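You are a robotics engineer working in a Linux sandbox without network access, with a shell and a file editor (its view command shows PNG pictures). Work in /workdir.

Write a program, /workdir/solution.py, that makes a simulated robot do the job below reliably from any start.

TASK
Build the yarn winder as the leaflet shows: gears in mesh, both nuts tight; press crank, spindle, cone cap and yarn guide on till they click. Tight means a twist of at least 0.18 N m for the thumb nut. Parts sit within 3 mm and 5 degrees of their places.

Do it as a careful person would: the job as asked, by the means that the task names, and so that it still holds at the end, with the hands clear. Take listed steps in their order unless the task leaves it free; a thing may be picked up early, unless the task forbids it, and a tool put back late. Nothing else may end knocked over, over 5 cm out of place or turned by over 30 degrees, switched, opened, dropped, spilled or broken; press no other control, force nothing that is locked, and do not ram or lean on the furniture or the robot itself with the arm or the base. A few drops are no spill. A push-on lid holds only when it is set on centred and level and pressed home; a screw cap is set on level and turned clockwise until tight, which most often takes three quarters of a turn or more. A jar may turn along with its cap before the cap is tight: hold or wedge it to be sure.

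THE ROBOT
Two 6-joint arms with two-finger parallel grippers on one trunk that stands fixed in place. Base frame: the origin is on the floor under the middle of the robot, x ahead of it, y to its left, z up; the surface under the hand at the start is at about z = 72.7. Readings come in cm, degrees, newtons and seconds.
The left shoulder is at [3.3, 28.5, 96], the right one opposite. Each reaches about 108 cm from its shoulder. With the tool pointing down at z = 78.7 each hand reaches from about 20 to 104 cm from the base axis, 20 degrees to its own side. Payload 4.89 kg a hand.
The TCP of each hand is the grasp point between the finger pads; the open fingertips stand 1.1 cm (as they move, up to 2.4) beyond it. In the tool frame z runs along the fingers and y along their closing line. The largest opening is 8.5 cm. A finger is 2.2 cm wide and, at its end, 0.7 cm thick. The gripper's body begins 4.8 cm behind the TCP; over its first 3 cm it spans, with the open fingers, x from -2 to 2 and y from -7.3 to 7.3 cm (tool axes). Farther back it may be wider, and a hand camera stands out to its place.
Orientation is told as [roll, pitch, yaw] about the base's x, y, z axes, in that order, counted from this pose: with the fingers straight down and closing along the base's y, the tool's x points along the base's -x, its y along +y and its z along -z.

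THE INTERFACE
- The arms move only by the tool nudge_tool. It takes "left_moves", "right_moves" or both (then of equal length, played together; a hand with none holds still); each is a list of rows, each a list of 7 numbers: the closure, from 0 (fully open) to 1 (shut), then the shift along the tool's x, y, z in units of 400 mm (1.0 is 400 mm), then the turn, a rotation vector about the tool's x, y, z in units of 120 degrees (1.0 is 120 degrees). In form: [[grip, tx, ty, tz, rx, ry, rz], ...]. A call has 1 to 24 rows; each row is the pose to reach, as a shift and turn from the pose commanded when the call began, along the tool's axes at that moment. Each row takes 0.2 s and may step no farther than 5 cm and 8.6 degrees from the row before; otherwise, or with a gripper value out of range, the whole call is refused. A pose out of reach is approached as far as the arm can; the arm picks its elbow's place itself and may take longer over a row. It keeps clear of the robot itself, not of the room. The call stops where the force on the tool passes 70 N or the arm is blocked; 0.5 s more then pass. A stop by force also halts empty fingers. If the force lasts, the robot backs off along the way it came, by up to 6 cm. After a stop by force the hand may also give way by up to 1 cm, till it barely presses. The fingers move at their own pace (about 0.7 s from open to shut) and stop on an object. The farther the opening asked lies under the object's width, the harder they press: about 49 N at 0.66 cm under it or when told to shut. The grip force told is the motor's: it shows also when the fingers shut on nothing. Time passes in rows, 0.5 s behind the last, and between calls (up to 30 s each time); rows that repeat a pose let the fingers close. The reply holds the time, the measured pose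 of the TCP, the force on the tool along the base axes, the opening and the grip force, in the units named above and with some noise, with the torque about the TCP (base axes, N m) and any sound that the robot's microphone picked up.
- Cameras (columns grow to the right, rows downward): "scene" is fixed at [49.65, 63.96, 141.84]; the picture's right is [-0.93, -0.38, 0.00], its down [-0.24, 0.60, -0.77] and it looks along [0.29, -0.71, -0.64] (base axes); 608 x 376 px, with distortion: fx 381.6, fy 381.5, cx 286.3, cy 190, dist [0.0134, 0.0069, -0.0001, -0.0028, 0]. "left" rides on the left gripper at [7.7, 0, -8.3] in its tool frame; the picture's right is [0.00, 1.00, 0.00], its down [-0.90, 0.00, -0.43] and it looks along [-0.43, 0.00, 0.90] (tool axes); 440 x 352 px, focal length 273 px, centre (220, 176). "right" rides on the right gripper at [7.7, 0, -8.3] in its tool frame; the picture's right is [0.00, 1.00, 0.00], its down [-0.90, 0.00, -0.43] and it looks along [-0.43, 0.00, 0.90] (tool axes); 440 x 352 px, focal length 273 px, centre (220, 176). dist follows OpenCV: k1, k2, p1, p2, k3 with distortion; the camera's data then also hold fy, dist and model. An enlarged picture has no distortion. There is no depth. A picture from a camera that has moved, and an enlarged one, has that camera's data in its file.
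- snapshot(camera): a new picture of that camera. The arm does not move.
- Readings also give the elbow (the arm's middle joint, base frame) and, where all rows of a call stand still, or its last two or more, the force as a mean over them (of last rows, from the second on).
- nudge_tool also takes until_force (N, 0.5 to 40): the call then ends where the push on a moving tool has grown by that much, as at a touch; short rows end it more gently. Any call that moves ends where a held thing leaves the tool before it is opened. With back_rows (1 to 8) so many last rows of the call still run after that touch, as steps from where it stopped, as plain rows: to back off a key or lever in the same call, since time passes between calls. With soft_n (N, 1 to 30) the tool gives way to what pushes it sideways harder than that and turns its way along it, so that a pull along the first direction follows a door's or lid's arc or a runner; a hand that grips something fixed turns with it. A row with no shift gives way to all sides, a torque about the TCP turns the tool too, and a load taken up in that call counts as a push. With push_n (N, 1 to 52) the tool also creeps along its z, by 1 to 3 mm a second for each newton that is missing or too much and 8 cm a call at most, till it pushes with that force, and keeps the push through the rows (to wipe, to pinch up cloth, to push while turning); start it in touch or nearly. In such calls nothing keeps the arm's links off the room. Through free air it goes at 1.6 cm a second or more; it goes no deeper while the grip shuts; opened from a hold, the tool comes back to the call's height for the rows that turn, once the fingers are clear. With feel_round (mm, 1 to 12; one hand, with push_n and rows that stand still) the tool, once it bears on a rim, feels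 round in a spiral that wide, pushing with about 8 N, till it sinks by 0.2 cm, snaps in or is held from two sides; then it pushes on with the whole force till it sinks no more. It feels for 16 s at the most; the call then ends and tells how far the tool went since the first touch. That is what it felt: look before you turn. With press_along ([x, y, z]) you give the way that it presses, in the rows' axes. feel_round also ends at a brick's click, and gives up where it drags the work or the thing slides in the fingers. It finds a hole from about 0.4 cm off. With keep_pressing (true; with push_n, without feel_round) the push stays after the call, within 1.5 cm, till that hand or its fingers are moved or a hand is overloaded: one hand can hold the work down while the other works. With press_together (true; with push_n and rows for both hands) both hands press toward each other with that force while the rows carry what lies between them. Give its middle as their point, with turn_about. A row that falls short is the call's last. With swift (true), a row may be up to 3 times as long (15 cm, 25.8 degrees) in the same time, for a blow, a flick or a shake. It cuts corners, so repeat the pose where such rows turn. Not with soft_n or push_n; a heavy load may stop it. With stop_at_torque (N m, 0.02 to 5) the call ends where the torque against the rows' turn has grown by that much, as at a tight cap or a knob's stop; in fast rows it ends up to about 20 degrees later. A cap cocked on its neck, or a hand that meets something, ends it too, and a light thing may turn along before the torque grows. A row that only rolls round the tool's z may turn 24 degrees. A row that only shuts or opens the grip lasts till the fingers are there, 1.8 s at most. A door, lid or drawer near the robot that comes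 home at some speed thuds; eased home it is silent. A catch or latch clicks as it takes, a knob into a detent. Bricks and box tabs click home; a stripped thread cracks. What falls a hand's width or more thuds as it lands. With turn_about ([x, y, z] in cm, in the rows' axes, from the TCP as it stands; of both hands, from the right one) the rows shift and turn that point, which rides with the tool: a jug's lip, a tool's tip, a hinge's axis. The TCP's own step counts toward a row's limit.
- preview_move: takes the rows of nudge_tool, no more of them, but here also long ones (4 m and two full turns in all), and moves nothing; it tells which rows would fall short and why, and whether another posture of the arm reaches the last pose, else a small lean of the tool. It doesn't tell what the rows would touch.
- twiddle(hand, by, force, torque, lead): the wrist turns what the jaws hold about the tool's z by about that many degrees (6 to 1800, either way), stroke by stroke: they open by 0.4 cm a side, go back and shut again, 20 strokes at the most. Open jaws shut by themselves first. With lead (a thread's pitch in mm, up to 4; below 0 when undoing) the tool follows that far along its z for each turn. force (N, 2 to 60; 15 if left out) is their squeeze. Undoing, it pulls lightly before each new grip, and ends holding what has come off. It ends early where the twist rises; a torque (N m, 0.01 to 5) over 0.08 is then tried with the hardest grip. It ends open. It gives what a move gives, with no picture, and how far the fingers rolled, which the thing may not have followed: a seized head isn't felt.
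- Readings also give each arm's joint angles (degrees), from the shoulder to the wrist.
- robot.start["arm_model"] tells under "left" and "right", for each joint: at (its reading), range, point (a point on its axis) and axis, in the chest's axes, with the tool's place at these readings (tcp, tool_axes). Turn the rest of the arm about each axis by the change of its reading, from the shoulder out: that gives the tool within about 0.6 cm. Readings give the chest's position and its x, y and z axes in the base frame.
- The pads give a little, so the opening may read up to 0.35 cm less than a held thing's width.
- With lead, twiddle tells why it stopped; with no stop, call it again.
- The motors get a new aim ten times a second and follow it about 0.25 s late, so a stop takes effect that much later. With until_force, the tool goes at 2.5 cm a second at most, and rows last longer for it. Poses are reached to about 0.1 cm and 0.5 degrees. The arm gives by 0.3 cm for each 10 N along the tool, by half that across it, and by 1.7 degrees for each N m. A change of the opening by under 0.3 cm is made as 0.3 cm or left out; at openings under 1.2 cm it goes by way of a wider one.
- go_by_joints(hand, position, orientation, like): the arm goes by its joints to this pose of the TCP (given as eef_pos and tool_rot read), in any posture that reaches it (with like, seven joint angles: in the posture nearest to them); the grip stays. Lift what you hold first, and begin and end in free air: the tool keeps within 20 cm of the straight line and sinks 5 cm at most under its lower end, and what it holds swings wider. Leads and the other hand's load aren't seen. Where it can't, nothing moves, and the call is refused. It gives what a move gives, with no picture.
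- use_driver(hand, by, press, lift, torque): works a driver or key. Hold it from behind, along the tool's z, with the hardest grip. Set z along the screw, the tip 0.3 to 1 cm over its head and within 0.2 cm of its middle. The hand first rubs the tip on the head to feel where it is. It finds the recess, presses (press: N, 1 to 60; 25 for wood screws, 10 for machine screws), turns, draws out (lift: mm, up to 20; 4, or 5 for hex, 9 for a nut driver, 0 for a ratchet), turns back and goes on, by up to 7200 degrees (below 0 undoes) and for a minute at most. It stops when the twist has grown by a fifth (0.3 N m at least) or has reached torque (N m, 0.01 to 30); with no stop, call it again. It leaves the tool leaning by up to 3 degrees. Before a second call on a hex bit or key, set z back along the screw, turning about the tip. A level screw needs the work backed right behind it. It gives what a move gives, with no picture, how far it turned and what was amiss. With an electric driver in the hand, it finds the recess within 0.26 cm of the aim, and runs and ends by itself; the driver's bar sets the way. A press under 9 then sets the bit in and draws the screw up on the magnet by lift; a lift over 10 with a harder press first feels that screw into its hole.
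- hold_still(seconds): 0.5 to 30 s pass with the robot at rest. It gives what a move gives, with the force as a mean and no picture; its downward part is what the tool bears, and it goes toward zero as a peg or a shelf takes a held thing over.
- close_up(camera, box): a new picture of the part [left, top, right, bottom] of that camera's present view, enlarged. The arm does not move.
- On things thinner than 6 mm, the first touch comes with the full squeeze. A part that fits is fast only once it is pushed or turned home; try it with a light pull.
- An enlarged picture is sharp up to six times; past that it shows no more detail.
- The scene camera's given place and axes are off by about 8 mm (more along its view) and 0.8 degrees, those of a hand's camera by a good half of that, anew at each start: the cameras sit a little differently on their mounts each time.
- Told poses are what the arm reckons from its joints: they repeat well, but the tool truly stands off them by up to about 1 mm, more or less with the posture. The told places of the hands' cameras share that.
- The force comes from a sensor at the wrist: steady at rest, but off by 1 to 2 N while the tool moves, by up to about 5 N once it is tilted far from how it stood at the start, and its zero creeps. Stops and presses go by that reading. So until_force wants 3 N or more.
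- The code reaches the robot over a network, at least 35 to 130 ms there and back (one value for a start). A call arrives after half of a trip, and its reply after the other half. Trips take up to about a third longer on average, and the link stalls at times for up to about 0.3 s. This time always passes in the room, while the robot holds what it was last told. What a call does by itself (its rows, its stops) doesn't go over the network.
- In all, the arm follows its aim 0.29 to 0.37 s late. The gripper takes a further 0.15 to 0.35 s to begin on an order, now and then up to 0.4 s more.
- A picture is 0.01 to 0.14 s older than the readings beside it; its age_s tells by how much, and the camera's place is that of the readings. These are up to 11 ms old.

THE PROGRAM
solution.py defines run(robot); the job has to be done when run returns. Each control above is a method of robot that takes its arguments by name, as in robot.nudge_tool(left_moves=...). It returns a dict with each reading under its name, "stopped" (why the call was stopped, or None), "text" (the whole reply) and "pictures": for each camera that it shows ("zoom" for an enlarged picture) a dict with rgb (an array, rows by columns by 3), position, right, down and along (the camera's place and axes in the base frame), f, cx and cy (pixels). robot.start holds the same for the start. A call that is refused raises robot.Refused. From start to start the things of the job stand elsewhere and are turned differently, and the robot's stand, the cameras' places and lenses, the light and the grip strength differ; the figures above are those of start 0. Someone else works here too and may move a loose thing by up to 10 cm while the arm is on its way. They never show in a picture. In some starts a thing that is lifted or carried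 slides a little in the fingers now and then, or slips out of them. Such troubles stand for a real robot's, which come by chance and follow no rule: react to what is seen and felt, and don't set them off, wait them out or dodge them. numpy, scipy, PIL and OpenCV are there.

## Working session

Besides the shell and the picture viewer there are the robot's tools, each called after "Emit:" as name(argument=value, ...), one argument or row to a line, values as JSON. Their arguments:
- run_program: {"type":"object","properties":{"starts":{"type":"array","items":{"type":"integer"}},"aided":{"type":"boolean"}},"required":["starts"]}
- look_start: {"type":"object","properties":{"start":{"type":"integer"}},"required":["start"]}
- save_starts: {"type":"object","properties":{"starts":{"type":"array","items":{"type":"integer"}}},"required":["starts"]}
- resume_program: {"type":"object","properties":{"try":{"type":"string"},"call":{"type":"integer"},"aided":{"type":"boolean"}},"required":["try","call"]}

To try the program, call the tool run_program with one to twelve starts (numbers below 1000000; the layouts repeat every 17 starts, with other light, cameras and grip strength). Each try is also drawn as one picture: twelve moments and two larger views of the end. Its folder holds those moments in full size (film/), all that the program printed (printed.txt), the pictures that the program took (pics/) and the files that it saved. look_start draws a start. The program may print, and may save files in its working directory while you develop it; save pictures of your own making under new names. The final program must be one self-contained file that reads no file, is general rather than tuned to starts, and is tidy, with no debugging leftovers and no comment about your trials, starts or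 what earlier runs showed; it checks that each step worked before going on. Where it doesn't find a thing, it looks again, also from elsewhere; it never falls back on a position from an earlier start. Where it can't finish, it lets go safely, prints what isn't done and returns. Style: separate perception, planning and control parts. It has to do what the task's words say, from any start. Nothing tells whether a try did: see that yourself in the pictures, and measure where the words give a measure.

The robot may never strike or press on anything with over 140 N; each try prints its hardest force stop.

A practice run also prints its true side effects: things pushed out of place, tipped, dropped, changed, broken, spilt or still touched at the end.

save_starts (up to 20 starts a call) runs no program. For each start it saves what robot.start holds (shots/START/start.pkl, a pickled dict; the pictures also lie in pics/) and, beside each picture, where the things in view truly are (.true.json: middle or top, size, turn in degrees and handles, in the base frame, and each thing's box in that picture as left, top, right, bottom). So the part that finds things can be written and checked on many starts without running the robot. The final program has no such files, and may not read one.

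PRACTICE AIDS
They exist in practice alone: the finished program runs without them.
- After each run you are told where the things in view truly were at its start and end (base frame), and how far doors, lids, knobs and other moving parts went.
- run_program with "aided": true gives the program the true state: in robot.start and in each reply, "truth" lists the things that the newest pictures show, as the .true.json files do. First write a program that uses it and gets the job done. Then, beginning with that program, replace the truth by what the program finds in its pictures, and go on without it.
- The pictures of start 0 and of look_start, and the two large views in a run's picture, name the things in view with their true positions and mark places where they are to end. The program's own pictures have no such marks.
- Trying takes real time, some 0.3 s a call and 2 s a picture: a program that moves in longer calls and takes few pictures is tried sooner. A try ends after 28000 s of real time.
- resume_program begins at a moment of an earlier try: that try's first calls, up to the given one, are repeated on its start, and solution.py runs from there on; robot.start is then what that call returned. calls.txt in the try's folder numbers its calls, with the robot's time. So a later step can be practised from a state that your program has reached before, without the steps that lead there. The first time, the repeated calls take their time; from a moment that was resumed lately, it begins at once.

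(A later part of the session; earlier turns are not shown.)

```bash
cd /workdir && cat src/40_plan.py
```

```text
# ---------------------------------------------------------------------------
# Planning: room for the hand, and ways through it
# ---------------------------------------------------------------------------

HOVER = 8.0
JAW_PLAYS = (1.2, 0.5)
PARKED = {"left": pose([42, 52, 103], downward(0)), "right": pose([42, -52, 103], downward(0))}
PARKED_ARM = Shape().box([-8, -12, -45], [40, 12, 2], edges=False)
FINGER_BALLS = 50


def other(side):
    return "right" if side == "left" else "left"


@lru_cache(maxsize=None)
def hand_balls(opening):
    """Balls that fill the hand, the fingers' first: x, y, z and radius in the tool's frame."""
    inner, tip, wide = opening / 2, fingertip(opening) + 0.1, opening / FULL_OPENING
    half = [(x, inner + 0.35, tip - back, 0.37) for x in (-0.75, 0, 0.75)
            for back in (0.37, 1.1, 1.9, 2.7, 3.5)]
    half += [(x, inner + y, tip, 0) for x in (-1.1, 1.1) for y in (0, 0.7)]
    half += [(x, inner + 0.85, tip - back, 0.47) for x in (-0.4, 0.4) for back in (1.2, 2.3, 3.4)]
    knuckle, elbow = np.array([inner + 2, tip - 4.8]), np.array([5.6 + 0.7 * wide, -6.5 - 2.1 * wide])
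    half += [(x, *at, 1) for x in (-0.9, 0.9)
             for at in (knuckle - [1, 0], knuckle, (knuckle + elbow) / 2, elbow, (0.7, -5.8))]
    balls = [(x, side * y, z, radius) for x, y, z, radius in half for side in (-1, 1)]
    balls += [(0, y, -8, 2.2) for y in (-2.4, 0, 2.4)] + [(0, 0, z, 4.4) for z in range(-29, -12, 4)]
    return np.array(balls + [(-4.3, 0, -10, 2), (8.05, 0, -10, 2.4), (5, 0, -11.5, 2)])


def arm_balls(side, tools, openings):
    """The centres and radii of the balls that fill the hand and wrist at tool poses."""
    kinds, index = np.unique(np.round(openings * np.ones(len(tools)), 1), return_inverse=True)
    balls = np.array([hand_balls(min(opening, FULL_OPENING)) for opening in [*kinds, 0]])[index]
    centres = balls[..., :3] @ tools[:, :3, :3].transpose(0, 2, 1) + tools[:, None, :3, 3]
    _, joint, forearm = wrist_link(side, tools[:, :3, 3], tools[:, :3, 2])
    wrist = np.stack([joint, (joint + forearm) / 2, forearm], axis=1)
    return np.hstack([centres, wrist]), np.hstack([balls[..., 3], np.full((len(tools), 3), 5.5)])


class Thing:
    """A loose part, where it lies and how sure that is. On its seat it may be fast,
    or it may balk at being fastened, and is then put on anew."""

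    def __init__(self, part, frame, score):
        self.part, self.frame, self.score = part, frame, score
        self.is_fast, self.balks, self.looks = False, False, 0

    @property
    def middle(self):
        return carry(self.frame, self.part.middle)

    def distance(self, points):
        return self.part.shape.distance(carry(inverse(self.frame), points))


class Scene:
    """What is known to stand on the table."""

    def __init__(self, board):
        self.board = self.winder = board
        self.loose, self.seated, self.mishaps = [], [], []

    @property
    def fixtures(self):
        return [(shape, self.board @ place) for shape, place in HOLDERS.values()]

    @property
    def built(self):
        """The base and what has been put on it, in the winder frame."""
        return [(BASE.shape, np.eye(4))] + [(part.shape, place) for part, place in self.seated]

    def is_over_base(self, point):
        return np.all(np.abs(carry(inverse(self.winder), point)[:2]) < BASE_HALF)

    def floor_at(self, point):
        """The height of the top that a part near this point would lie on."""
        if self.is_over_base(point):
            return self.winder[2, 3] + DECK
        for _, frame in self.fixtures:
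            if length(point[:2] - frame[:2, 3]) < 1:
                return frame[2, 3]
        beside = off_board(carry(inverse(self.board), point)) > 0
        return self.board[2, 3] - BOARD_THICKNESS * beside

    def move_winder(self, frame):
        """Takes a new pose of the base; what lies on it goes along."""
        for thing in self.loose:
            if self.is_over_base(thing.middle):
                thing.frame = frame @ inverse(self.winder) @ thing.frame
        self.winder = frame

    def lacking(self, part, least=0.0):
        """How many more of a part are needed than have been seen with some certainty."""
        needed = sum(step.part is part for step in STEPS[len(self.seated):])
        return needed - sum(thing.part is part and thing.score >= least for thing in self.loose)

    def note(self, thing):
        """Adds a sighting; of those that overlap or are one too many, the surer stay."""
        sightings, self.loose = self.loose + [thing], []
        for new in sorted(sightings, key=lambda sighting: -sighting.score):
            core = (carry(new.frame, new.part.shape.skin) + new.middle) / 2
            if self.lacking(new.part) > 0 and all(np.mean(old.distance(core) < 0.2) < 0.3
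                                                  for old in self.loose):
                self.loose.append(new)

    def gaps(self, centres, radii=0.0, without=None, floor=True):
        """How far balls are from everything known, up to 8 cm."""
        radii = np.broadcast_to(radii, centres.shape[:-1])
        gaps = np.full(radii.shape, 8.0)
        obstacles = self.fixtures + [(LEAFLET, self.board @ LEAFLET_PLACE)]
        obstacles += [(shape, self.winder @ place) for shape, place in self.built]
        obstacles += [(thing.part.shape, thing.frame) for thing in self.loose if thing is not without]
        if floor:
            obstacles.append((BOARD, self.board))
            gaps = np.minimum(gaps, centres[..., 2] - radii - self.board[2, 3] + BOARD_THICKNESS)
        for shape, frame in obstacles:
            own = carry(inverse(frame), centres)
            outside = np.maximum(shape.corners.min(axis=0) - own, own - shape.corners.max(axis=0))
            near = outside.max(axis=-1) - radii - 0.5 < gaps
            gaps[near] = np.minimum(gaps[near], shape.distance(own[near]) - radii[near])
        return gaps

    def room(self, side, tools, openings, without=None):
        """At each tool pose, the room round the fingers and round the rest of the hand."""
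        centres, radii = arm_balls(side, tools, openings)
        gaps = self.gaps(centres, radii, without)
        idle = PARKED_ARM.distance(carry(inverse(PARKED[other(side)]), centres)) - radii
        return gaps[:, :FINGER_BALLS].min(axis=1), np.minimum(gaps, idle)[:, FINGER_BALLS:].min(axis=1)


def straight_way(side, start, end, step):
    """Tool poses, a row apart, along a line; where that is out of reach it bends inward."""
    rolls = posture(side, np.array([start, end]))[1]
    count = max(1, int(np.ceil(length(end[:3, 3] - start[:3, 3]) / step)))
    while True:
        pace = np.ones(count)
        pace[[0, -1]] = 0.5 if step > 1 else 1
        share = np.r_[0, np.cumsum(pace)][:, None] / pace.sum()
        places = start[:3, 3] + share * (end[:3, 3] - start[:3, 3])
        alongs = unit(start[:3, 2] + share * (end[:3, 2] - start[:3, 2]))
        for _ in range(3):
            tools = tool_poses(side, places, alongs, rolls[0] + share[:, 0] * np.diff(rolls))
            short = np.maximum(0, 0.2 - posture(side, tools)[0])[:, None]
            outward = (places - SHOULDER[side]) * [1, 1, 0]
            places = places - short * unit(outward) * np.sign(np.linalg.norm(outward, axis=1) - 55)[:, None]
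        cosines = ((tools[1:, :3, :3] * tools[:-1, :3, :3]).sum(axis=(1, 2)) - 1) / 2
        strides = np.linalg.norm(np.diff(tools[:, :3, 3], axis=0), axis=1)
        if count > 300 or (cosines.min() > np.cos(np.radians(7.6)) and strides.max() < 1.01 * step):
            return list(tools[1:])
        count += 1 + count // 12


def plan_way(scene, side, start, end, opening, load=None):
    """Tool poses that lead up, across and down, as low as there is room for hand and load."""
    step, lowest, options = 3.0 if load else 4.4, max(start[2, 3], end[2, 3]), []
    for height in np.arange(lowest, max(lowest, scene.board[2, 3] + 40) + 1, 2.0):
        corners = [shifted(tool, (height - tool[2, 3]) * Z) for tool in (start, end)]
        tools = np.array(corners[:1] + straight_way(side, *corners, 1.0))
        room = np.min(scene.room(side, tools, opening), axis=0)
        if load:
            skin = carry(load.inside, load.part.shape.skin)
            room = np.minimum(room, scene.gaps(np.array([carry(tool, skin) for tool in tools])).min(axis=1))
        if room.min() > min(0.3, room[0] - 0.3):
            options.append((room.min() - height / 100, corners))
        if room.min() > min(2.0, 0.5 + 0.15 * len(tools)):
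            break
    if not options:
        raise Trouble("there is no clear way for the hand")
    corners = [start, *max(options, key=lambda option: option[0])[1], end]
    return [tool for leg in zip(corners, corners[1:]) if not np.allclose(*leg, atol=0.02)
            for tool in straight_way(side, *leg, step)] + [end]


def first_free(scene, side, tools, opening):
    """The first of some tool poses that is in reach and has room round it."""
    tools = np.array(tools)
    free = reachable(side, tools) & (np.min(scene.room(side, tools, opening), axis=0) > 2.5)
    if not free.any():
        raise Trouble("there is no place to look from")
    return tools[np.argmax(free)]


def plan_look(scene, side, point, distance, slant):
    """A tool pose from which the hand's camera sees a point, as nearly from above as can be."""
    tools, hinge = [], heading(bearing(point - SHOULDER[side]) - 90)
    for farther, lean in sorted(itertools.product(range(0, 41, 6), range(0, 51, 10)), key=sum):
        axes = turn(hinge, lean) @ downward(0)
        eye = point - (distance + farther) * (axes @ turn(Y, -slant) @ Z)
        tools.append(pose(eye - axes @ CAMERA_MOUNT[:3, 3], axes))
    return first_free(scene, side, tools, FULL_OPENING)


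def plan_peek(scene, side, hover, opening):
    """A tool pose beside another, for a second view."""
    shifts = [hover[:3, :3] @ [x, y, -back] for back in (3, 8)
              for x, y in ((0, 7), (0, -7), (-7, 0), (5, 0))] + [7 * Z, 4 * Z, 0.1 * Z]
    return first_free(scene, side, [shifted(hover, shift) for shift in shifts if shift[2] > 0], opening)


def plan_upright(scene, place, opening, without, tools):
    """The arm whose upright hand can turn farthest at a place, and the range of its last joint."""
    rolls, arcs = np.arange(-156, 157, 4.0), []
    for side in SHOULDER:
        upright = tool_poses(side, place, -Z, rolls)
        fingers, rest = scene.room(side, upright, opening, without)
        free = reachable(side, shifted(upright, HOVER * Z), 0.3) & (fingers > 0.22) & (rest > 0.4)
        for is_free, run in itertools.groupby(zip(rolls, free), key=lambda pair: pair[1]):
            run = [roll for roll, _ in run]
            if is_free and len(run) > 2:
                cost = abs(np.mean(run)) / 100 + length(tools[side][:3, 3] - place) - len(run)
                arcs.append((cost, side, (run[0], run[-1])))
    if not arcs:
        raise Trouble("there is no room for an upright hand")
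    return min(arcs)[1:]


# ---------------------------------------------------------------------------
# Planning: grasps, and where to set a part down to take it anew
# ---------------------------------------------------------------------------

# Points of a pad, from its middle line and from its tip, that may lie on a handle.
PAD_POINTS = [(0, back) for back in (0.15, 0.3, 0.5, 0.8, 1.2, 1.8)]
PAD_POINTS += [(aside, back) for aside in (-0.65, 0.65) for back in (0.35, 0.55)]
REGRASP_COST = 2.5

Grasps = namedtuple("Grasps", "tools widths contacts costs")
# One pick and put: the arm, its grasp in the part's frame, and the pose to put the part
# down at, which is None for its seat.
Move = namedtuple("Move", "side tool width play contact stage")


def contact_span(handle, height, aside, back, lean, margin):
    """The heights on a handle that lie on the pad, at least `margin` inside its rim."""
    heights = np.arange(handle.low, handle.high + 0.01, 0.05)
    x = aside - (heights - height) * np.sin(np.radians(lean))
    z = back + (heights - height) * np.cos(np.radians(lean))
    return heights[(np.abs(x) < 1.1 - margin) & (z > margin) & (z < 3.7 - margin)]


def grasps_across(handle, skews):
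    """Grasps that close across a handle: the fingertips' pose, width, contact and cost."""
    heights = np.linspace(handle.low, handle.high, 6 if handle.high - handle.low > 4 else 5)[1:-1]
    taken = set()
    for (aside, back), height, lean, skew in itertools.product(
            PAD_POINTS, heights, range(-165, 181, 15), skews):
        firm = contact_span(handle, height, aside, back, lean, 0.22)
        tips = pose(height * Z, turn(X, skew) @ downward(0, lean)) @ pose([-aside, 0, back])
        spacing = 0.1 + 0.1 * (handle.high - handle.low) * (lean != 0)
        kind = (lean, skew, *(tips[:3, 3] / spacing).round())
        if len(firm) >= 6 and not (aside and lean % 180 == 0) and kind not in taken:
            taken.add(kind)
            width = np.interp(contact_span(handle, height, aside, back, lean, 0),
                              (handle.low, handle.high), handle.widths).max()
            cost = 16 / (len(firm) + 2) + 0.1 * (abs(handle.x) + handle.high - firm.mean())
            yield tips, width, [handle.x, 0, firm.mean()], cost + (skew / 8) ** 2 + 2 * bool(skew)


def grasps_by_faces(thickness):
    """Grasps that close on the two flat ends of a short part."""
    axes = np.column_stack([X, Z, -Y])
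    for aside, back in itertools.product((-0.5, 0, 0.5), (-0.3, 0.3)):
        tips = pose(thickness / 2 * Z, axes) @ pose([-aside, 0, back])
        yield tips, thickness, [0, 0, thickness / 2], 1.5 + abs(aside) - back


@lru_cache(maxsize=None)
def grasps_of(part):
    """The ways to hold a part, in its own frame: a row for each, a column for each spin."""
    spins = np.array([spun(np.eye(4), spin) for spin in range(0, 360, 180 if part is PLATE else 20)])
    skews = (0, -8, 8, -16, 16, -24, 24) if part is PLATE else (0,)
    ways = [way for handle in part.handles for way in grasps_across(handle, skews)]
    ways += grasps_by_faces(THICKNESS[part]) if part in THICKNESS else []
    rows = []
    for tips, width, contact, cost in ways:
        tools = pose(contact[0] * X) @ spins @ tips @ pose(-fingertip(width) * Z)
        balls = hand_balls(round(width + 0.6, 1))
        gaps = part.shape.distance([carry(tool, balls[:, :3]) for tool in tools]) - balls[:, 3]
        fits = (gaps.min(axis=1) > 0.17) & (gaps[:, FINGER_BALLS:].min(axis=1) > 0.27)
        is_seen_end_on = part is GUIDE and length((tools[0] @ CAMERA_MOUNT)[:2, 3]) < 6
        if fits.any():
            rows.append((tools, width, contact, np.where(fits, cost + 4 * is_seen_end_on, np.inf)))
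    return Grasps(*map(np.array, zip(*rows)))


def reach_costs(side, tools, rise, easy_lean):
    """How awkward each tool pose is for the arm; infinite where it can't get there, draw
    back or rise."""
    lean = np.degrees(np.arccos(np.clip(-tools[:, 2, 2], -1, 1)))
    some = np.flatnonzero(lean < min(63, 4 * easy_lean))
    for back, up in ((0, 0), (HOVER, 0), (0, rise)):
        some = some[reachable(side, shifted(tools[some], up * Z) @ pose(-back * Z))]
    spare, roll = posture(side, tools[some])
    costs = np.full(len(tools), np.inf)
    costs[some] = (lean[some] / easy_lean) ** 2 + 0.8 / spare + (roll / 170) ** 4 + np.abs(roll) / 600
    return costs


def tightness(fingers, rest):
    """What it costs to have so little room round the fingers and the rest of the hand."""
    costs = 0.1 / np.maximum(fingers, 0.01) + 1.0 / np.maximum(rest, 0.01)
    return np.where((fingers > 0.13) & (rest > 0.4), costs, np.inf)


def room_costs(scene, side, tools, openings, without):
    """How tight each tool pose and the way up to it are. Being low beside the board, where
    other things lie, costs more, and so does a pose at which something has gone wrong."""
    costs = tightness(*np.min([scene.room(side, tools @ pose(-back * Z), openings, without)
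                               for back in (0, HOVER / 2, HOVER)], axis=0))
    centres, radii = arm_balls(side, tools, openings)
    own = carry(inverse(scene.board), centres)
    beside = np.maximum(0, off_board(own) + radii - 2)
    costs += 0.15 * (beside * np.clip(np.minimum(beside + 2, 7) + radii - own[..., 2], 0, 3)).max(axis=1)
    for mishap in scene.mishaps:
        alike = np.abs(tools[:, :3, 1] @ mishap[:3, 1]) * (tools[:, :3, 2] @ mishap[:3, 2])
        costs += 3 * (alike > 0.9) * (np.linalg.norm(tools[:, :3, 3] - mishap[:3, 3], axis=1) < 2)
    return costs


class Station:
    """A pose of a part, with what each grasp of it costs one arm there. Until it is
    checked, only the top under the part counts as being in the way."""

    def __init__(self, side, part, frame, play, floor, toll=0.0, rise=3.0, easy_lean=45):
        self.side, self.frame, self.toll, self.checked = side, frame, toll, False
        grasps = grasps_of(part)
        tools = frame @ grasps.tools
        self.costs = grasps.costs / 2
        self.costs += reach_costs(side, tools.reshape(-1, 4, 4), rise, easy_lean).reshape(len(tools), -1)
        self.possible = np.nonzero(np.isfinite(self.costs))
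        self.tools, self.openings = tools[self.possible], grasps.widths[self.possible[0]] + play
        self.bare_costs = self.costs[self.possible]
        centres, radii = arm_balls(side, self.tools, self.openings)
        gaps = np.split(centres[..., 2] - radii - floor, [FINGER_BALLS], axis=1)
        self.costs[self.possible] += 0.4 + tightness(*(group.min(axis=1) for group in gaps))

    def check(self, scene, without):
        if not self.checked:
            room = room_costs(scene, self.side, self.tools, self.openings, without)
            self.costs[self.possible], self.checked = self.bare_costs + room, True


def seats(scene, step):
    """The poses in which a step's part may sit; gears have to mesh."""
    part, first = step.part, 0.0
    if part in MESHES_WITH:
        mate = MESHES_WITH[part]
        spin = bearing(dict(scene.seated)[mate][:3, 0])
        first = 180 + part.period * (0.5 - spin / mate.period)
    seat = scene.winder @ pose([step.x, 0, step.height])
    return [spun(seat, first + spin) for spin in np.arange(0, 359, part.period or 10)]


def ways_to_sit(scene, step):
    """The seats, each with a toll; the yarn guide may also stand turned, to be taken anew."""
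    ways = [(seat, 0.0) for seat in seats(scene, step)]
    return ways + [(spun(ways[0][0], spin), 6.0) for spin in range(20, 360, 20) if step.part is GUIDE]


def is_on_seat(scene, thing, step):
    """Whether a part sits on its seat, or as near it as it can before it is fastened."""
    own = inverse(seats(scene, step)[0]) @ thing.frame
    return (length(own[:2, 3]) < 0.3 and abs(own[2, 3]) < SEAT_PLAY[step.part.fixing]
            and angle_between(own[:3, 2], Z) < 6)


def seated_place(scene, thing, step):
    """The pose, in the winder frame, of a part that is on."""
    return spun(pose([step.x, 0, step.height]), bearing((inverse(scene.winder) @ thing.frame)[:3, 0]))


def adapt_grasp(part, planned, seen, move):
    """The tool pose for a planned grasp, now that the part has been seen from near by."""
    return nearest_likeness(seen, planned, part.grip_period) @ move.tool


def has_room(scene, move, tool, thing):
    fingers, rest = scene.room(move.side, tool[None], move.width + move.play, thing)
    return reachable(move.side, tool, 0.25) and fingers[0] > 0 and rest[0] > 0.2


def stages(scene, part, without=None):
    """Poses in which a part can be set down on free spots of the board, each with a toll."""
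    grid = np.array(list(itertools.product(range(-34, 35, 2), range(-14, 13, 2), [1.0])))
    spots = carry(scene.board, grid)
    room = np.minimum(scene.gaps(spots, without=without, floor=False), -off_board(grid))
    tolls = 8 / np.maximum(room, 0.1) + 0.02 * np.abs(grid[:, 0]) + 0.02 * grid[:, 1]
    if without is not None:
        tolls += 0.01 * np.linalg.norm(spots - without.middle, axis=1)
    ups = [Z] * (part is not GUIDE) + [up for up in part.rests if abs(up[2]) < 0.58]
    for _ in range(5):
        best = np.argmin(tolls)
        if tolls[best] > 4:
            return
        for up in ups:
            for yaw in [0] if part.round and up is Z else range(0, 360, 30):
                axes = scene.board[:3, :3] @ turn(Z, yaw) @ swing(up, Z)
                frame = pose(spots[best] - axes @ part.middle, axes)
                frame[2, 3] = scene.board[2, 3] - (part.shape.corners @ axes[2]).min() + 0.3 * (up is not Z)
                skin = carry(frame, part.shape.skin)
                if (scene.gaps(skin, without=without, floor=False).min() > 1
                        and off_board(carry(inverse(scene.board), skin)).max() < -1):
                    yield frame, tolls[best] - 1 + (up is not Z)
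        tolls[np.linalg.norm(grid - grid[best], axis=1) < 11] = np.inf


def easy_seat_lean(part):
    """The lean of the hand that is still easy when a part is put on."""
    return {NUT: 2.5, GUIDE: 35, PLATE: 30}.get(part, 13)


def cheapest_chain(starts, between, ends, is_round):
    """The cheapest way from a start to an end, by way of up to three stages: its cost,
    the first grasp, and the stations in the order of their use."""
    def best_put(options):
        tables = np.array([(station.costs.min(axis=1, keepdims=True) if is_round else station.costs)
                           + station.toll + rest for station, rest, _ in options])
        return tables.min(axis=0), tables.argmin(axis=0), options

    def best_pick(stations):
        chains = []
        for station in stations:
            table, choice, options = puts[station.side]
            total = station.costs + table
            grasp = np.unravel_index(np.argmin(total), total.shape)
            put, _, later = options[np.broadcast_to(choice, total.shape)[grasp]]
            chains.append((total[grasp], grasp, [station, put] + later))
        return min(chains, key=lambda chain: chain[0])

    onward = []
    for _ in range(4 if between else 1):
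        options = [(end, 0.0, []) for end in ends] + onward
        puts = {side: best_put([option for option in options if option[0].side == side])
                for side in SHOULDER}
        onward = []
        for pair in between:
            cost, _, later = best_pick(pair)
            onward += [(station, cost + REGRASP_COST, later) for station in pair]
    return best_pick(starts)


def plan_move(scene, thing, step, play=JAW_PLAYS[0]):
    """The next move that brings a loose part toward its seat."""
    part, frame, grasps = thing.part, thing.frame, grasps_of(thing.part)
    if not part.grip_period and abs(frame[2, 2]) < 0.99:
        frame = spun(frame, bearing(frame[2]))
    frames = [frame] + [frame @ pose(2 * part.middle, turn(X, 180))] * (part in REVERSIBLE)
    board, table = scene.board[2, 3], scene.board[2, 3] - BOARD_THICKNESS
    starts = [Station(side, part, start, play, table) for side in SHOULDER for start in frames]
    off_axis = np.where((grasps.contacts[:, :1] != 0) & (part.fixing == "click"), np.inf, 0)
    ends = [Station(side, part, seat, play, board, toll + off_axis, step.travel + 2.5, easy_seat_lean(part))
            for side in SHOULDER for seat, toll in ways_to_sit(scene, step)[:1 if part.round else None]]
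    between = None
    while True:
        cost, grasp, chain = cheapest_chain(starts, between or [], ends, part.round)
        if cost > 9 and between is None:
            between = [[Station(side, part, stage, play, board, toll) for side in SHOULDER]
                       for stage, toll in stages(scene, part, thing)]
        elif np.isinf(cost) and play > JAW_PLAYS[-1]:
            return plan_move(scene, thing, step, JAW_PLAYS[-1])
        elif np.isinf(cost):
            raise Trouble(f"no grasp brings the {part.name} to its place")
        elif all(station.checked for station in chain):
            thing.frame = chain[0].frame
            return Move(chain[0].side, grasps.tools[grasp], grasps.widths[grasp[0]], play,
                        grasps.contacts[grasp[0]], chain[1].frame if len(chain) > 2 else None)
        else:
            for station in chain:
                station.check(scene, thing)


def plan_touch(scene, point, opening, tools):
    """The arm and tool pose that bring the fingertips to a point, as upright as can be."""
    touching = np.array([pose(point, downward(yaw, lean)) @ pose(-fingertip(opening) * Z)
                         for yaw in range(0, 360, 10) for lean in range(-12, 13, 4)])
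    options = []
    for side, tool in tools.items():
        costs = reach_costs(side, touching, 0, 12) + tightness(*scene.room(side, touching, opening))
        options.append((costs.min() + length(tool[:3, 3] - point) / 100, side, np.argmin(costs)))
    cost, side, best = min(options)
    if np.isinf(cost):
        raise Trouble("there is no room for the hand")
    return side, touching[best]


def plan_put(scene, side, tool, load, goals, rise, easy_lean=45):
    """Of some poses for a held part, each with a toll, the one that is easiest to reach."""
    if not goals:
        raise Trouble(f"there is no free spot for the {load.part.name}")
    frames, tolls = map(np.array, zip(*goals))
    tools = frames @ inverse(load.inside)
    openings = np.full(len(tools), load.width + load.play)
    costs = tolls + reach_costs(side, tools, rise, easy_lean)
    some = np.flatnonzero(np.isfinite(costs))
    if len(some):
        costs[some] += room_costs(scene, side, shifted(tools[some], 0.15 * Z), openings[some], None)
    costs += np.abs(posture(side, tools)[1] - posture(side, tool)[1]) / 200
    costs += np.linalg.norm(tools[:, :3, 2] - tool[:3, 2], axis=1) / 2
    if np.isinf(costs.min()):
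        raise Trouble(f"the {load.part.name} can't be put there as it is held")
    return frames[np.argmin(costs)]
```

```bash
cd /workdir && cat src/20_vision.py src/30_find.py; cat dev/ed.py dev/plantest.py
```

```text
# ---------------------------------------------------------------------------
# Perception: pictures and edge fitting
# ---------------------------------------------------------------------------

class View:
    """A picture with its camera, and the things known to stand in its way."""

    def __init__(self, picture, camera=None, screens=(), balance=1.0):
        self.rgb = np.asarray(picture["rgb"])
        axes = np.column_stack([picture["right"], picture["down"], picture["along"]])
        self.camera = pose(picture["position"], axes) if camera is None else camera
        self.balance = balance
        self.focal = picture["f"]
        self.centre = np.array([picture["cx"], picture["cy"]], float) - 0.5
        self.size = np.array(self.rgb.shape[1::-1])
        self.screens = list(screens)
        self.soft = cv2.GaussianBlur(self.rgb.astype(np.float32), (0, 0), 1.0)

    @property
    def eye(self):
        return self.camera[:3, 3]

    def project(self, points):
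        local = (np.asarray(points) - self.eye) @ self.camera[:3, :3]
        return self.focal * local[..., :2] / np.maximum(local[..., 2:], 0.5) + self.centre

    def rays(self, pixels):
        flat = (np.asarray(pixels, float) - self.centre) / self.focal
        return unit(np.concatenate([flat, np.ones_like(flat[..., :1])], -1)) @ self.camera[:3, :3].T

    def on_level(self, pixels, height):
        rays = self.rays(pixels)
        return self.eye + rays * (height - self.eye[2]) / np.minimum(rays[..., 2:], -0.05)

    def scale_at(self, point):
        """Pixels to a cm."""
        return self.focal / max((point - self.eye) @ self.camera[:3, 2], 1.0)

    def frames(self, pixels, margin=2):
        return np.all((pixels >= margin) & (pixels < self.size - 1 - margin), axis=-1)

    def sample(self, pixels):
        pixels = pixels.astype(np.float32)
        return cv2.remap(self.soft, pixels[..., 0], pixels[..., 1], cv2.INTER_LINEAR,
                         borderMode=cv2.BORDER_REPLICATE)

    def shows(self, points):
        """Which of the points are in the picture with nothing known in front of them."""
        shows = self.frames(self.project(points))
        for screen, place in self.screens:
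            back = inverse(place)
            shows[shows] = ~screen.hides(carry(back, points[shows]), carry(back, self.eye), -0.03)
        return shows

    def outline(self, shape, frame):
        """The shape's edge points that show: own coordinates, pixels and normals."""
        own, tangents = shape.edges_from(carry(inverse(frame), self.eye))
        shows = self.shows(carry(frame, own))
        own, tangents = own[shows], tangents[shows]
        pixels = self.project(carry(frame, own))
        along = self.project(carry(frame, own + 0.01 * tangents)) - pixels
        return own, pixels, unit(along[:, ::-1] * [1, -1])

    def silhouette(self, shape, frame, shrink=1.0):
        """For each pixel, of the picture shrunk by a factor, which solid shows there (from 1)."""
        canvas = np.zeros((self.size[::-1] * shrink).round().astype(int), np.uint8)
        solids = [carry(frame, solid) for solid in shape.solids]
        for index in np.argsort([-length(solid.mean(axis=0) - self.eye) for solid in solids]):
            corners = ((self.project(solids[index]) + 0.5) * shrink - 0.5) * 16
            cv2.fillConvexPoly(canvas, cv2.convexHull(corners.astype(np.int32)), int(index) + 1, shift=4)
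        return canvas

    def edges_near(self, pixels, normals, reach):
        """The strongest steps in colour along each normal: their offsets and strengths."""
        offsets = np.arange(-reach - 2, reach + 3)
        track = pixels[:, None] + offsets[:, None] * normals[:, None]
        aside = (normals[:, ::-1] * [1.2, -1.2])[:, None]
        colour = (self.sample(track - aside) + self.sample(track + aside)) / 2
        step = np.linalg.norm(colour[:, 2:] - colour[:, :-2], axis=2)
        before, here, after = step[:, :-2], step[:, 1:-1], step[:, 2:]
        peak = (here > before) & (here >= after)
        place = offsets[2:-2] + 0.5 * (before - after) / np.minimum(before - 2 * here + after, -1e-6)
        faint = 5 + 0.06 * colour[:, 2:-2].mean(axis=2)
        strength = peak * here ** 2 / (here ** 2 + faint ** 2)
        best = np.argsort(-strength, axis=1)[:, :6]
        strength = np.take_along_axis(strength, best, 1)
        return np.where(strength > 0, np.take_along_axis(place, best, 1), 0), strength

    def best_shift(self, pixels, normals, reach):
        """The shift in pixels, up to `reach`, that lays the most points on edges."""
        stride = max(1, int(np.ceil(reach / 22)))
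        blurred = cv2.GaussianBlur(self.soft, (0, 0), 0.5 * stride)
        dx, dy = (cv2.Sobel(blurred, cv2.CV_32F, a, 1 - a) * np.sqrt(stride) / 4 for a in (1, 0))
        pad = reach + stride + 1
        tensor = np.pad(np.dstack([(dx * dx).sum(2), 2 * (dx * dy).sum(2), (dy * dy).sum(2)]),
                        ((pad, pad), (pad, pad), (0, 0)))
        pick = np.linspace(0, len(pixels) - 1, min(len(pixels), 300)).astype(int)
        (u, v), (nx, ny) = pixels[pick].round().astype(int).T + pad, normals[pick].T
        score = 0
        for a, b, mix in zip(u, v, np.column_stack([nx * nx, nx * ny, ny * ny])):
            energy = tensor[b - reach:b + reach + 1:stride, a - reach:a + reach + 1:stride] @ mix
            score = score + energy / (energy + 300)
        row, column = np.unravel_index(np.argmax(score), score.shape)
        return np.array([column, row]) * stride - reach


def pixel_rates(view, frame, own, normals):
    """How fast edge points move along their normals with a small motion of their frame."""
    to_camera = inverse(view.camera) @ frame
    local = carry(to_camera, own)
    depth = local[:, 2:]
    push = np.hstack([normals, -(normals * local[:, :2]).sum(1, keepdims=True) / depth])
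    push = (view.focal / depth * push) @ to_camera[:3, :3]
    return np.hstack([push, np.cross(own, push)])


class Fit:
    """A fitted pose, how many of its edge points should show and the share of them that do."""

    def __init__(self, frame, support=0.0, count=0):
        self.frame, self.support, self.count, self.score = frame, support, count, support


def slide_into_place(shape, frame, views, doubt, spread=None):
    """Shifts a pose, by up to `doubt`, to where its outline matches best."""
    spread = np.full(3, doubt) if spread is None else np.array(spread[:3])
    normal, pull = np.diag((0.03 / spread) ** 2), np.zeros(3)
    for view in views:
        own, pixels, normals = view.outline(shape, frame)
        if len(own) < 15:
            continue
        middle = own.mean(axis=0)
        scale = view.scale_at(carry(frame, middle))
        shift = view.best_shift(pixels, normals, int(doubt * scale) + 2)
        rates = pixel_rates(view, frame, np.array([middle, middle]), np.eye(2))[:, :3] / scale
        normal += rates.T @ rates
        pull += rates.T @ shift / scale
    return frame @ pose(np.linalg.solve(normal, pull))


def fit_edges(shape, frame, views, doubt=0.2, spread=(1, 1, 1, 10, 10, 10), anchor=None):
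    """Refines a pose so that the shape's edges fall on the pictures' edges.

    `doubt` is how far off an edge may be at first; `spread` tells how far the pose is
    expected from `anchor`, along and about its own axes.
    """
    anchor = frame if anchor is None else anchor
    prior = np.diag(1 / np.r_[spread[:3], np.radians(spread[3:])] ** 2)
    fit = Fit(frame)
    for width in np.geomspace(doubt, 0.025, 4):
        matches = []
        for view in views:
            own, pixels, normals = view.outline(shape, frame)
            if len(own) >= 10:
                scale = view.scale_at(carry(frame, own.mean(axis=0)))
                blur = max(0.9, 0.6 * width * scale)
                offsets, strength = view.edges_near(pixels, normals, int(2.5 * blur) + 2)
                offsets += (pixels * normals).sum(1, keepdims=True)
                matches.append((view, own, normals, offsets, strength, blur, scale))
        if not matches:
            return fit
        for _ in range(5):
            information, pull, seen = np.zeros((6, 6)), np.zeros(6), []
            for view, own, normals, offsets, strength, blur, scale in matches:
                miss = offsets - (view.project(carry(frame, own)) * normals).sum(1, keepdims=True)
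                belief = strength * np.exp(-0.5 * (miss / blur) ** 2)
                belief /= belief.sum(axis=1, keepdims=True) + 0.15
                belief *= min(1, 60 / len(own)) / (0.4 ** 2 + (0.012 * scale) ** 2)
                rates = pixel_rates(view, frame, own, normals)
                information += rates.T @ (belief.sum(axis=1, keepdims=True) * rates)
                pull += rates.T @ (belief * miss).sum(axis=1)
                near = np.exp(-0.5 * (miss / max(1.2, 0.025 * scale)) ** 2)
                seen.append((strength * near).max(axis=1))
            pull -= prior @ motion_of(inverse(anchor) @ frame)
            frame = frame @ small_motion(np.linalg.solve(information + prior, pull))
        fit = Fit(frame, float(np.concatenate(seen).mean()), sum(map(len, seen)))
    return fit


# ---------------------------------------------------------------------------
# Perception: colours and search
# ---------------------------------------------------------------------------

BOARD_COLOUR = np.array([0.79, 1.0, 0.83])
# For each paint: its hue, how far that may be off, and its least saturation.
PAINTS = {"red": (356, 13, 0.22), "blue": (220, 20, 0.3), "purple": (270, 24, 0.25),
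          "yellow": (52, 11, 0.3), "orange": (22, 10, 0.5), "brass": (46, 11, 0.35),
          "wood": (34, 14, 0.22), "green": (140, 50, 0.09)}
# Scores from which a match is worth a second look, is believed, and needs no second look.
POSSIBLE, LIKELY, SURE = 0.42, 0.5, 0.66
LOOSELY, STANDING = (0.7, 0.7, 0.7, 6, 6, 6), (1, 1, 1, 0.01, 0.01, 5)


def likeness(rgb, paint, balance=1.0, glare=0.0):
    """How much each pixel looks like a paint, from 0 to 1; white glare counts as `glare`."""
    bright = np.clip((rgb.min(axis=-1) - 190) / 40, 0, 1)
    burnt = np.clip((rgb[..., 0] - 242) / 8, 0, 1)
    rgb = (rgb * (balance + (1 - balance) * bright[..., None]) + 4).astype(np.float32)
    hue, saturation, value = cv2.split(cv2.cvtColor(rgb / 255, cv2.COLOR_RGB2HSV))

    def over(amount, limit, softness):
        return np.clip(0.5 + (amount - limit) / softness, 0, 1)

    if paint == "black":
        match = over(0.04 + 0.12 * value, saturation * value, 0.04)
        match *= np.maximum(over(0.36, value, 0.25), glare)
    elif paint == "white":
        match = over(0.15, saturation, 0.08) * over(value, 0.38, 0.3)
    else:
        middle, span, least = PAINTS[paint]
        if middle < 60:
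            middle, span, least = middle + 8 * burnt, span + 8 * burnt, least * (1 - 0.3 * burnt)
        match = over(span, np.abs(wrap(hue - middle)), 0.8 * span) * over(saturation, least, least / 2)
    return np.maximum(match, glare * bright).astype(np.float32)


def white_balance(view):
    """The gains that give the board its own colour."""
    colour = np.median(view.soft[likeness(view.soft, "green") > 0.5], axis=0)
    return np.nan_to_num(BOARD_COLOUR * colour[1] / colour, nan=1.0)


def guess_winder(views):
    """Roughly where the base stands, as a gap in the middle of the green board, and how
    well the pictures agree with that."""
    xs, ys = np.arange(20, 140, 0.5), np.arange(-100, 100, 0.5)
    grid = np.dstack([*np.meshgrid(xs, ys), np.full((len(ys), len(xs)), TABLE_HEIGHT + 1)])
    green = np.zeros(grid.shape[:2], np.float32)
    for view in views:
        pixels = view.project(grid)
        shows = view.frames(pixels)
        green[shows & (green == 0)] = -1
        green[shows & (likeness(view.sample(pixels), "green") > 0.5)] = 1
    patch = np.dstack(np.meshgrid(*[np.arange(-50, 50.1, 0.5)] * 2))
    guesses = []
    for yaw in range(-140, -39, 2):
        local = patch @ turn(Z, yaw)[:2, :2]
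        outside, from_base = off_board(local), (np.abs(local) - BASE_HALF).max(axis=-1)
        pattern = np.select([from_base < 0, from_base < 3, outside < 0, outside < 3], [-4, 3, 1, -1])
        score = cv2.filter2D(green, -1, pattern.astype(np.float32), borderType=cv2.BORDER_CONSTANT)
        place = grid[np.unravel_index(np.argmax(score), score.shape)]
        guesses.append((pose(place, turn(Z, yaw)), score.max() / np.abs(pattern).sum()))
    return max(guesses, key=lambda guess: guess[1])


def off_board(points):
    """How far points of the winder frame lie outside the board's edge."""
    return (np.abs(np.asarray(points)[..., :2] - BOARD_MIDDLE) - BOARD_HALF).max(axis=-1)


def blobs(view, part, scale, searched, count):
    """The pixels within `searched` where a spot of the part's size and paint stands out most."""
    radius = part.girth * scale
    match = likeness(view.soft, part.paint, view.balance, 0.5 if part.size < 6 else 0)
    inner = cv2.GaussianBlur(np.dstack([np.sqrt(view.soft), match]), (0, 0), 0.45 * radius)
    around = np.array([np.roll(inner, step, (0, 1))
                       for step in circle(2 * radius, 0, 8)[:, :2].round().astype(int)])
    contrast = np.sort(np.linalg.norm((around - inner)[..., :3], axis=-1), axis=0)[:3].mean(axis=0)
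    paint = np.maximum(0, inner[..., 3] - 0.5 * around[..., 3].mean(axis=0))
    score = searched * contrast / (contrast + 3) * (0.2 + paint)
    for _ in range(count):
        _, best, _, pixel = cv2.minMaxLoc(score)
        if best < 0.13:
            return
        yield best, pixel
        cv2.circle(score, pixel, int((1.2 + 0.3 * part.size) * scale), 0, -1)


def agreement(part, frame, view):
    """How well a pose agrees with a picture, from 0 to 1: the edges have to show, on
    every side, and the colour has to be right."""
    _, pixels, normals = view.outline(part.shape, frame)
    solid = view.silhouette(part.shape, frame, 0.25)
    rows, columns = np.nonzero(solid)
    inside = np.column_stack([columns, rows]) * 4 + 1.5
    middle = carry(frame, part.middle)
    depth = length(middle - view.eye) - min(part.size / 2, 1)
    shows = view.shows(view.eye + depth * view.rays(inside))
    if shows.sum() < 10 or len(pixels) < 20:
        return 0.0
    offsets, strength = view.edges_near(pixels, normals, 5)
    blur = max(1.4, 0.035 * view.scale_at(middle))
    seen = (strength * np.exp(-0.5 * (offsets / blur) ** 2)).max(axis=1)
    banks = view.sample(np.array([pixels - 2 * blur * normals, pixels + 2 * blur * normals]))
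    seen = np.maximum(seen, 0.7 * np.ptp(likeness(banks, part.paint, view.balance), axis=0))
    outward = normals * np.sign(((pixels - pixels.mean(axis=0)) * normals).sum(1, keepdims=True))
    sides = circle(1, 0, 12)[:, :2] @ outward.T > 0.9
    weakest = ((sides @ seen + 0.5 * seen.mean()) / (sides.sum(axis=1) + 1)).min()
    colours = view.sample(inside[None, shows])
    paints = np.array(part.shape.paints)[solid[rows, columns][shows] - 1]
    share = sum(likeness(colours[:, paints == paint], paint, view.balance, 0.7).sum()
                for paint in set(paints)) / len(paints)
    framed = view.frames(view.project(carry(frame, part.shape.skin))).mean()
    in_sight = min(1.0, 0.2 + framed, 0.4 + shows.mean())
    return (0.55 * seen.mean() + 0.45 * weakest) * min(1.0, 0.3 + share) * in_sight


def attitudes(part, yaw, any_way):
    """The ways in which a part may lie: at rest on a level top, or leaning on something."""
    ups, is_round = [Z] + part.rests, part.round or part is GUIDE
    step = min(20 if any_way else 15, 150 / part.size)
    if any_way:
        ups = [turn(Z, spin) @ up for up in tilted(*np.arange(step, 175, step))
               for spin in np.arange(0, 360, 360 if is_round else 30 / up[0])]
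    for up in ups:
        level = abs(up[2]) > 0.999
        for spin in np.arange(0, 1 if level and is_round else 360, min(step, 10) if level else step):
            yield turn(Z, yaw + spin) @ swing(up, Z)


def rough_poses(part, view, point, floor, turns):
    """Lays the part in each attitude on the floor near a point and slides it over the
    picture; gives the poses at which it matches, the best first."""
    shrink = min(1.0, (36 + 2 * part.size) / (part.size * view.scale_at(point)))
    small = cv2.resize(view.soft, tuple((view.size * shrink).round().astype(int).tolist()),
                       interpolation=cv2.INTER_AREA)
    dx, dy = (cv2.Sobel(small, cv2.CV_32F, a, 1 - a) / 4 for a in (1, 0))
    layers = []
    for angle in np.arange(8) * np.pi / 8:
        across = ((dx * np.cos(angle) + dy * np.sin(angle)) ** 2).sum(axis=2)
        whole = (dx * dx + dy * dy).sum(axis=2) + (8 + 0.15 * small.mean(axis=2)) ** 2
        layers.append(cv2.GaussianBlur((across / whole) ** 2, (0, 0), 0.7))
    paints = sorted(set(part.shape.paints))
    layers += [likeness(small, paint, view.balance, 0.7) for paint in paints]
    reach = int((0.8 + 0.4 * part.size) * shrink * view.scale_at(point))
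    layers = np.pad(np.array(layers, np.float32), [(0, 0)] + [(reach, reach + 1)] * 2)
    windows = np.lib.stride_tricks.sliding_window_view(layers, [2 * reach + 1] * 2, (1, 2))
    layer_of = 8 + np.array([paints.index(paint) for paint in [part.paint] + part.shape.paints])
    bare = copy.copy(view)
    bare.screens = []
    aim, poses = view.project(point), []
    for axes in turns:
        height = floor - ((part.shape.corners - part.middle) @ axes[2]).min()
        frame = pose(view.on_level(aim, height) - axes @ part.middle, axes)
        _, pixels, normals = bare.outline(part.shape, frame)
        solid = view.silhouette(part.shape, frame, shrink)
        fringe = (cv2.dilate(solid, np.ones((7, 7))) > 0) & (solid == 0)
        if len(pixels) < 15 or not fringe.any():
            continue
        direction = np.round(np.arctan2(normals[:, 1], normals[:, 0]) * 8 / np.pi).astype(int) % 8
        taps = ((1.0, direction, *((pixels + 0.5) * shrink).astype(int).T[::-1]),
                (0.6, layer_of[solid[solid > 0]], *np.nonzero(solid)),
                (-0.6, layer_of[solid[fringe]], *np.nonzero(fringe)))
        score = 0
        for weight, layer, row, column in taps:
            some = np.linspace(0, len(layer) - 1, 110).astype(int)
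            score = score + weight * windows[layer[some], row[some], column[some]].mean(axis=0)
        _, best, _, shift = cv2.minMaxLoc(score)
        middle = view.on_level(aim + (np.array(shift) - reach) / shrink, height)
        poses.append((best, pose(middle - axes @ part.middle, axes)))
    return [frame for _, frame in sorted(poses, key=lambda entry: -entry[0])]


def refine(part, frame, views, doubt, spread):
    """Fits a part from a pose that is nearly right; it also finds a gear's teeth and the
    turn of the yarn guide's hook."""
    spins = np.array([0, 0.25, -0.25, 0.5]) * part.period if 0 < part.period < 90 else [0]
    if part is GUIDE:
        frame = fit_edges(GUIDE_POST, frame, views, doubt, spread).frame
        spins, doubt = range(0, 360, 30), 0.12
    fit = max((fit_edges(part.shape, spun(frame, spin), views, doubt, spread) for spin in spins),
              key=lambda fit: fit.support)
    fit.score = float(np.mean([agreement(part, fit.frame, view) for view in views]))
    return fit


def merit(fit):
    """Ranks the fits of one part: of two that agree alike, more edges tell more."""
    return fit.score + max(0, fit.score - 0.3) * fit.count ** 0.5


def recognise(part, view, point, floor, yaw):
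    """The poses that a part may have near a point of a picture, the best first."""
    fits = [Fit(pose(point))]
    for any_way in (False, True) if part.rests else (False,):
        leaning = 0
        for frame in rough_poses(part, view, point, floor, attitudes(part, yaw, any_way)):
            level = part.round and abs(frame[2, 2]) > 0.999
            leaning += not level
            if level or leaning <= 4:
                fits.append(refine(part, frame, [view], 0.1 + 0.025 * part.size, LOOSELY))
        fits.sort(key=merit, reverse=True)
        if not (0.12 if part.size > 6 else 0.35) < fits[0].score < SURE:
            break
    return fits


def examine(part, frame, views, floor, yaw):
    """Fits a part, thought to lie at a pose, to pictures from several places."""
    guesses = recognise(part, views[-1], carry(frame, part.middle), floor, yaw)
    starts = [frame] + [guess.frame for guess in guesses[:3] if guess.score > 0.25]
    fit = max((refine(part, slide_into_place(part.shape, start, views, 0.8), views, 0.15, LOOSELY)
               for start in starts), key=merit)
    if part in REVERSIBLE and fit.frame[:3, 2] @ (frame[:3, 2] + 3 * Z) < 0:
        fit.frame = fit.frame @ pose(2 * part.middle, turn(X, 180))
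    if fit.frame[2, 2] > 0.99 and abs(fit.frame[2, 3] - floor) < 0.4:
        level = turned_about(fit.frame, carry(fit.frame, part.middle), swing(fit.frame[:3, 2], Z))
        level[2, 3] = (level[2, 3] + floor) / 2
        standing = refine(part, level, views, 0.1, (1, 1, 0.002, 0.01, 0.01, 5))
        if standing.score > fit.score - 0.08:
            return standing
    return fit


def fit_near(shape, frame, view, doubt, spin, lifts=(0,)):
    """Fits an upright shape that may be off by `doubt` sideways and by `spin` in its turn."""
    starts = [shifted(spun(frame, angle), lift * Z) for lift in lifts for angle in range(-spin, spin + 1, 2)]
    starts = [slide_into_place(shape, start, [view], doubt, (doubt, doubt, 0.01)) for start in starts]
    return max((fit_edges(shape, start, [view], 0.4, STANDING) for start in starts),
               key=lambda fit: fit.support)


def fit_in_holder(part, place, view):
    """The pose of a part in its holder; the yarn guide may lean in its block."""
    sought = GUIDE_IN_BLOCK if part is GUIDE else part
    fit = fit_near(sought.shape, place, view, 1.0, 0)
    fit.score = agreement(sought, fit.frame, view)
    if part is not GUIDE or agreement(part, fit.frame, view) > POSSIBLE:
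        return fit
    leans = [turned_about(fit.frame, carry(fit.frame, 1.2 * Z), turn([x, y, 0], np.hypot(x, y)))
             for x, y in itertools.product(range(-45, 46, 5), repeat=2)]
    best = max((fit_edges(GUIDE_POST, frame, [view], 0.3, (0.15, 0.15, 0.15, 4, 4, 4))
                for frame in leans), key=merit)
    leaning = refine(part, best.frame, [view], 0.15, (0.15, 0.15, 0.15, 4, 4, 10))
    return leaning if leaning.score > POSSIBLE else fit


def fit_pads(opening, tool, views):
    """Where the finger pads seem to be, in the tool's frame."""
    pads, fit = pad_shape(opening), Fit(tool)
    for view in views:
        view.screens = []
    for doubt in (1.5, 0.3):
        start = slide_into_place(pads, fit.frame, views, doubt)
        fit = fit_edges(pads, start, views, 0.1, (1, 1, 1, 0.6, 0.6, 0.6), tool)
    return Fit(inverse(tool) @ fit.frame, fit.support)


def searched_area(view, board):
    """The pixels that show the table round the board, clear of the hand and the leaflet."""
    pixels = np.dstack(np.meshgrid(*map(np.arange, view.size)))
    spots = carry(inverse(board), view.on_level(pixels, board[2, 3] + 1))
    x, y = spots[..., 0], spots[..., 1]
    hand = cv2.dilate(view.silhouette(*view.screens[0]), np.ones((25, 25))) > 0
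    leaflet = (y > 21) & (np.abs(x - 2.5) < 27)
    on_table = (off_board(spots) < 16) & (y > -24)
    return on_table & view.frames(pixels, 12) & (pixels[..., 1] < 255) & ~hand & ~leaflet


def fit_held(part, frame, grip, view):
    """The pose of a part in the fingers, and whether it has slid; `grip` lies where the
    pads hold it and has the tool's axes."""
    inside = inverse(grip) @ frame
    held = Group([(part.shape, inside)])
    still = fit_edges(held, grip, [view], 0.08, (0.03, 0.05, 0.02, 0.3, 0.15, 2))
    spread, slid = (0.4, 0.06, 0.4, 5 if part in (CONE, PLATE) else 0.5, 5, 4), []
    for pitch in (0, -8, 8, -20, 20) if still.support < 0.55 else (0,):
        start = slide_into_place(held, grip @ pose(axes=turn(Y, pitch)), [view], 0.8, spread)
        slid.append(fit_edges(held, start, [view], 0.25, spread))
    slid = max(slid, key=lambda fit: fit.support)
    has_slid = slid.support > max(still.support + 0.1, 0.4)
    return (slid if has_slid else still).frame @ inside, has_slid


def fit_spin(part, seat, view, spins):
    """By how much a part is turned on its seat; it is near one of `spins`."""
    fits = [fit_edges(part.shape, spun(seat, spin), [view], 0.25, (0.05, 0.05, 0.05, 0.7, 0.7, 8))
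            for spin in spins]
    return bearing((inverse(seat) @ max(fits, key=lambda fit: fit.support).frame)[:3, 0])


def fit_on_post(part, seat, travel, view):
    """The pose of a part that should have gone down its post to a seat."""
    fits = [refine(part, shifted(seat, height * Z), [view], 0.12, (0.02, 0.02, 0.1, 0.4, 0.4, 8))
            for height in np.arange(0, travel + 0.3, 0.4)]
    best = max(fits, key=lambda fit: fit.support + 0.08 * (fit is fits[0]))
    if part is GUIDE:
        best.frame = nearest_likeness(best.frame, seat, 0)
    return best


import glob
def rep(f,a,b,n=1):
    p=glob.glob('/workdir/src/'+f+'*')[0] if '/' not in f else f
    s=open(p).read();assert s.count(a)>=1,('missing',a[:70]);assert n==0 or s.count(a)==n,('count',s.count(a),a[:70])
    open(p,'w').write(s.replace(a,b))
def cut(f,a,z,b):
    """replace from the start of a up to (not including) z"""
    p=glob.glob('/workdir/src/'+f+'*')[0] if '/' not in f else f
    s=open(p).read();assert s.count(a)==1,('count',s.count(a),a[:70]);i=s.index(a);j=s.index(z,i+1) if z else len(s)
    open(p,'w').write(s[:i]+b+s[j:])
exec(open('dev/util.py').read());load('0','1','2','3','4');exec(open('dev/logs.py').read())
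import lay
RES=pickle.load(open('/tmp/res0.pkl','rb'))+pickle.load(open('/tmp/res4.pkl','rb'))
def frame_of(part,t,floor):
    """approximate pose from the truth record"""
    tilt,yaw=t['tilt'],t['yaw']
    if part is CRANK: R=turn(Z,yaw)@swing(CRANK.rests[int(yaw*7)%2],Z)
    else: R=turn(Z,yaw)@turn(X,tilt)
    F=pose(np.array(t['centre'])-R@part.middle,R)
    F[2,3]+=max(0,floor-carry(F,part.shape.corners)[:,2].min())
    return F
def scene_of(s):
    T=[t for t in lay.truth(s) if 'size' in t];tb=[t for t in T if t['name']=='bridge plate'][0]
    B=pose([*tb['centre'][:2],tb['foot_top_z'][0]],turn(Z,tb['yaw']))@pose([0,-11.5,-1.2]);sc=Scene(B)
    for t in T:
        p=NAMES.get(t['name'])
        if p is GUIDE:
            F=B@pose([33,11,.4]);sc.loose.append(Thing(GUIDE,F,1))
        elif p is PLATE:
            F=B@pose([0,11.5,1.2]);sc.loose.append(Thing(p,F,1))
        elif p and t['tilt']>5 and (rs:=[r for r in RES if int(r['run'])%17==s and r['name']==t['name'] and r['err']<1.5 and abs(r['tilt']-t['tilt'])<10]):
            F=B@max(rs,key=lambda r:r['score'])['rel'];sc.loose.append(Thing(p,shifted(F,t['centre']-carry(F,p.middle)),1))
        elif p:sc.loose.append(Thing(p,frame_of(p,t,B[2,3]-.8*(off_board(carry(inverse(B),t['centre']))>-3)),1))
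    return sc
def lean(T):return angle_between(T[:3,2],-Z)
Load=namedtuple('Load','part inside width play')
def sim(sc,steps=STEPS):
    for st in steps:
        th=min([t for t in sc.loose if t.part is st.part],key=lambda t:length(t.middle-carry(sc.winder,[st.x,0,0])),default=None);out=[];t0=time.time()
        if th is None:print('  (no %s in truth)'%st.part.name);sc.seated.append((st.part,pose([st.x,0,st.height])));continue
        at=carry(inverse(sc.board),th.middle);tl=angle_between(th.frame[:3,2],Z);odd=False
        try:
            for k in range(5):
                m=plan_move(sc,th,st);T=th.frame@m.tool;ld=Load(st.part,inverse(m.tool),m.width,m.play);sc.loose.remove(th)
                plan_peek(sc,m.side,T@pose(-HOVER*Z),m.width+m.play)
                goals=seats(sc,st) if m.stage is None else [spun(m.stage,a) for a in range(0,360,10 if st.part.round else 360)]
                F=plan_put(sc,m.side,T,ld,[(g,0) for g in goals],st.travel+2.1 if m.stage is None else 3);P=F@m.tool
                way=plan_way(sc,m.side,shifted(T,2.5*Z),shifted(P,((st.travel if m.stage is None else 0)+1.5)*Z),m.width,ld)
                out.append('%s %d>%d tip%.2f%s h%d'%(m.side[0],lean(T),lean(P),carry(m.tool,[0,0,fingertip(m.width)])[2],' skew%d x%.1f'%(np.degrees(np.arcsin(m.tool[2,1])),m.contact[0]) if st.part is PLATE else '',max(w[2,3] for w in way)-sc.board[2,3]))
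                odd|=lean(T)>16 and st.part not in(GUIDE,)
                if m.stage is None:break
                th=Thing(st.part,F,1);sc.loose.append(th)
        except Trouble as e:
            out.append('FAIL '+str(e));odd=True
            if th in sc.loose:sc.loose.remove(th)
        if VERB or (len(out)>2 or 'FAIL' in out[-1] or (odd and st.part not in(CRANK,SPINDLE))):print('  %-13s'%st.part.name,at[:2].round(),'%d'%tl,' | '.join(out),'%.0fs'%(time.time()-t0),flush=True)
        sc.seated.append((st.part,pose([st.x,0,st.height])))
if __name__=='__main__':
    VERB=len(sys.argv)==2
    for s in map(int,sys.argv[1:]):
        sc=scene_of(s);print(s,sc.board[:3,3]);sim(sc)
```

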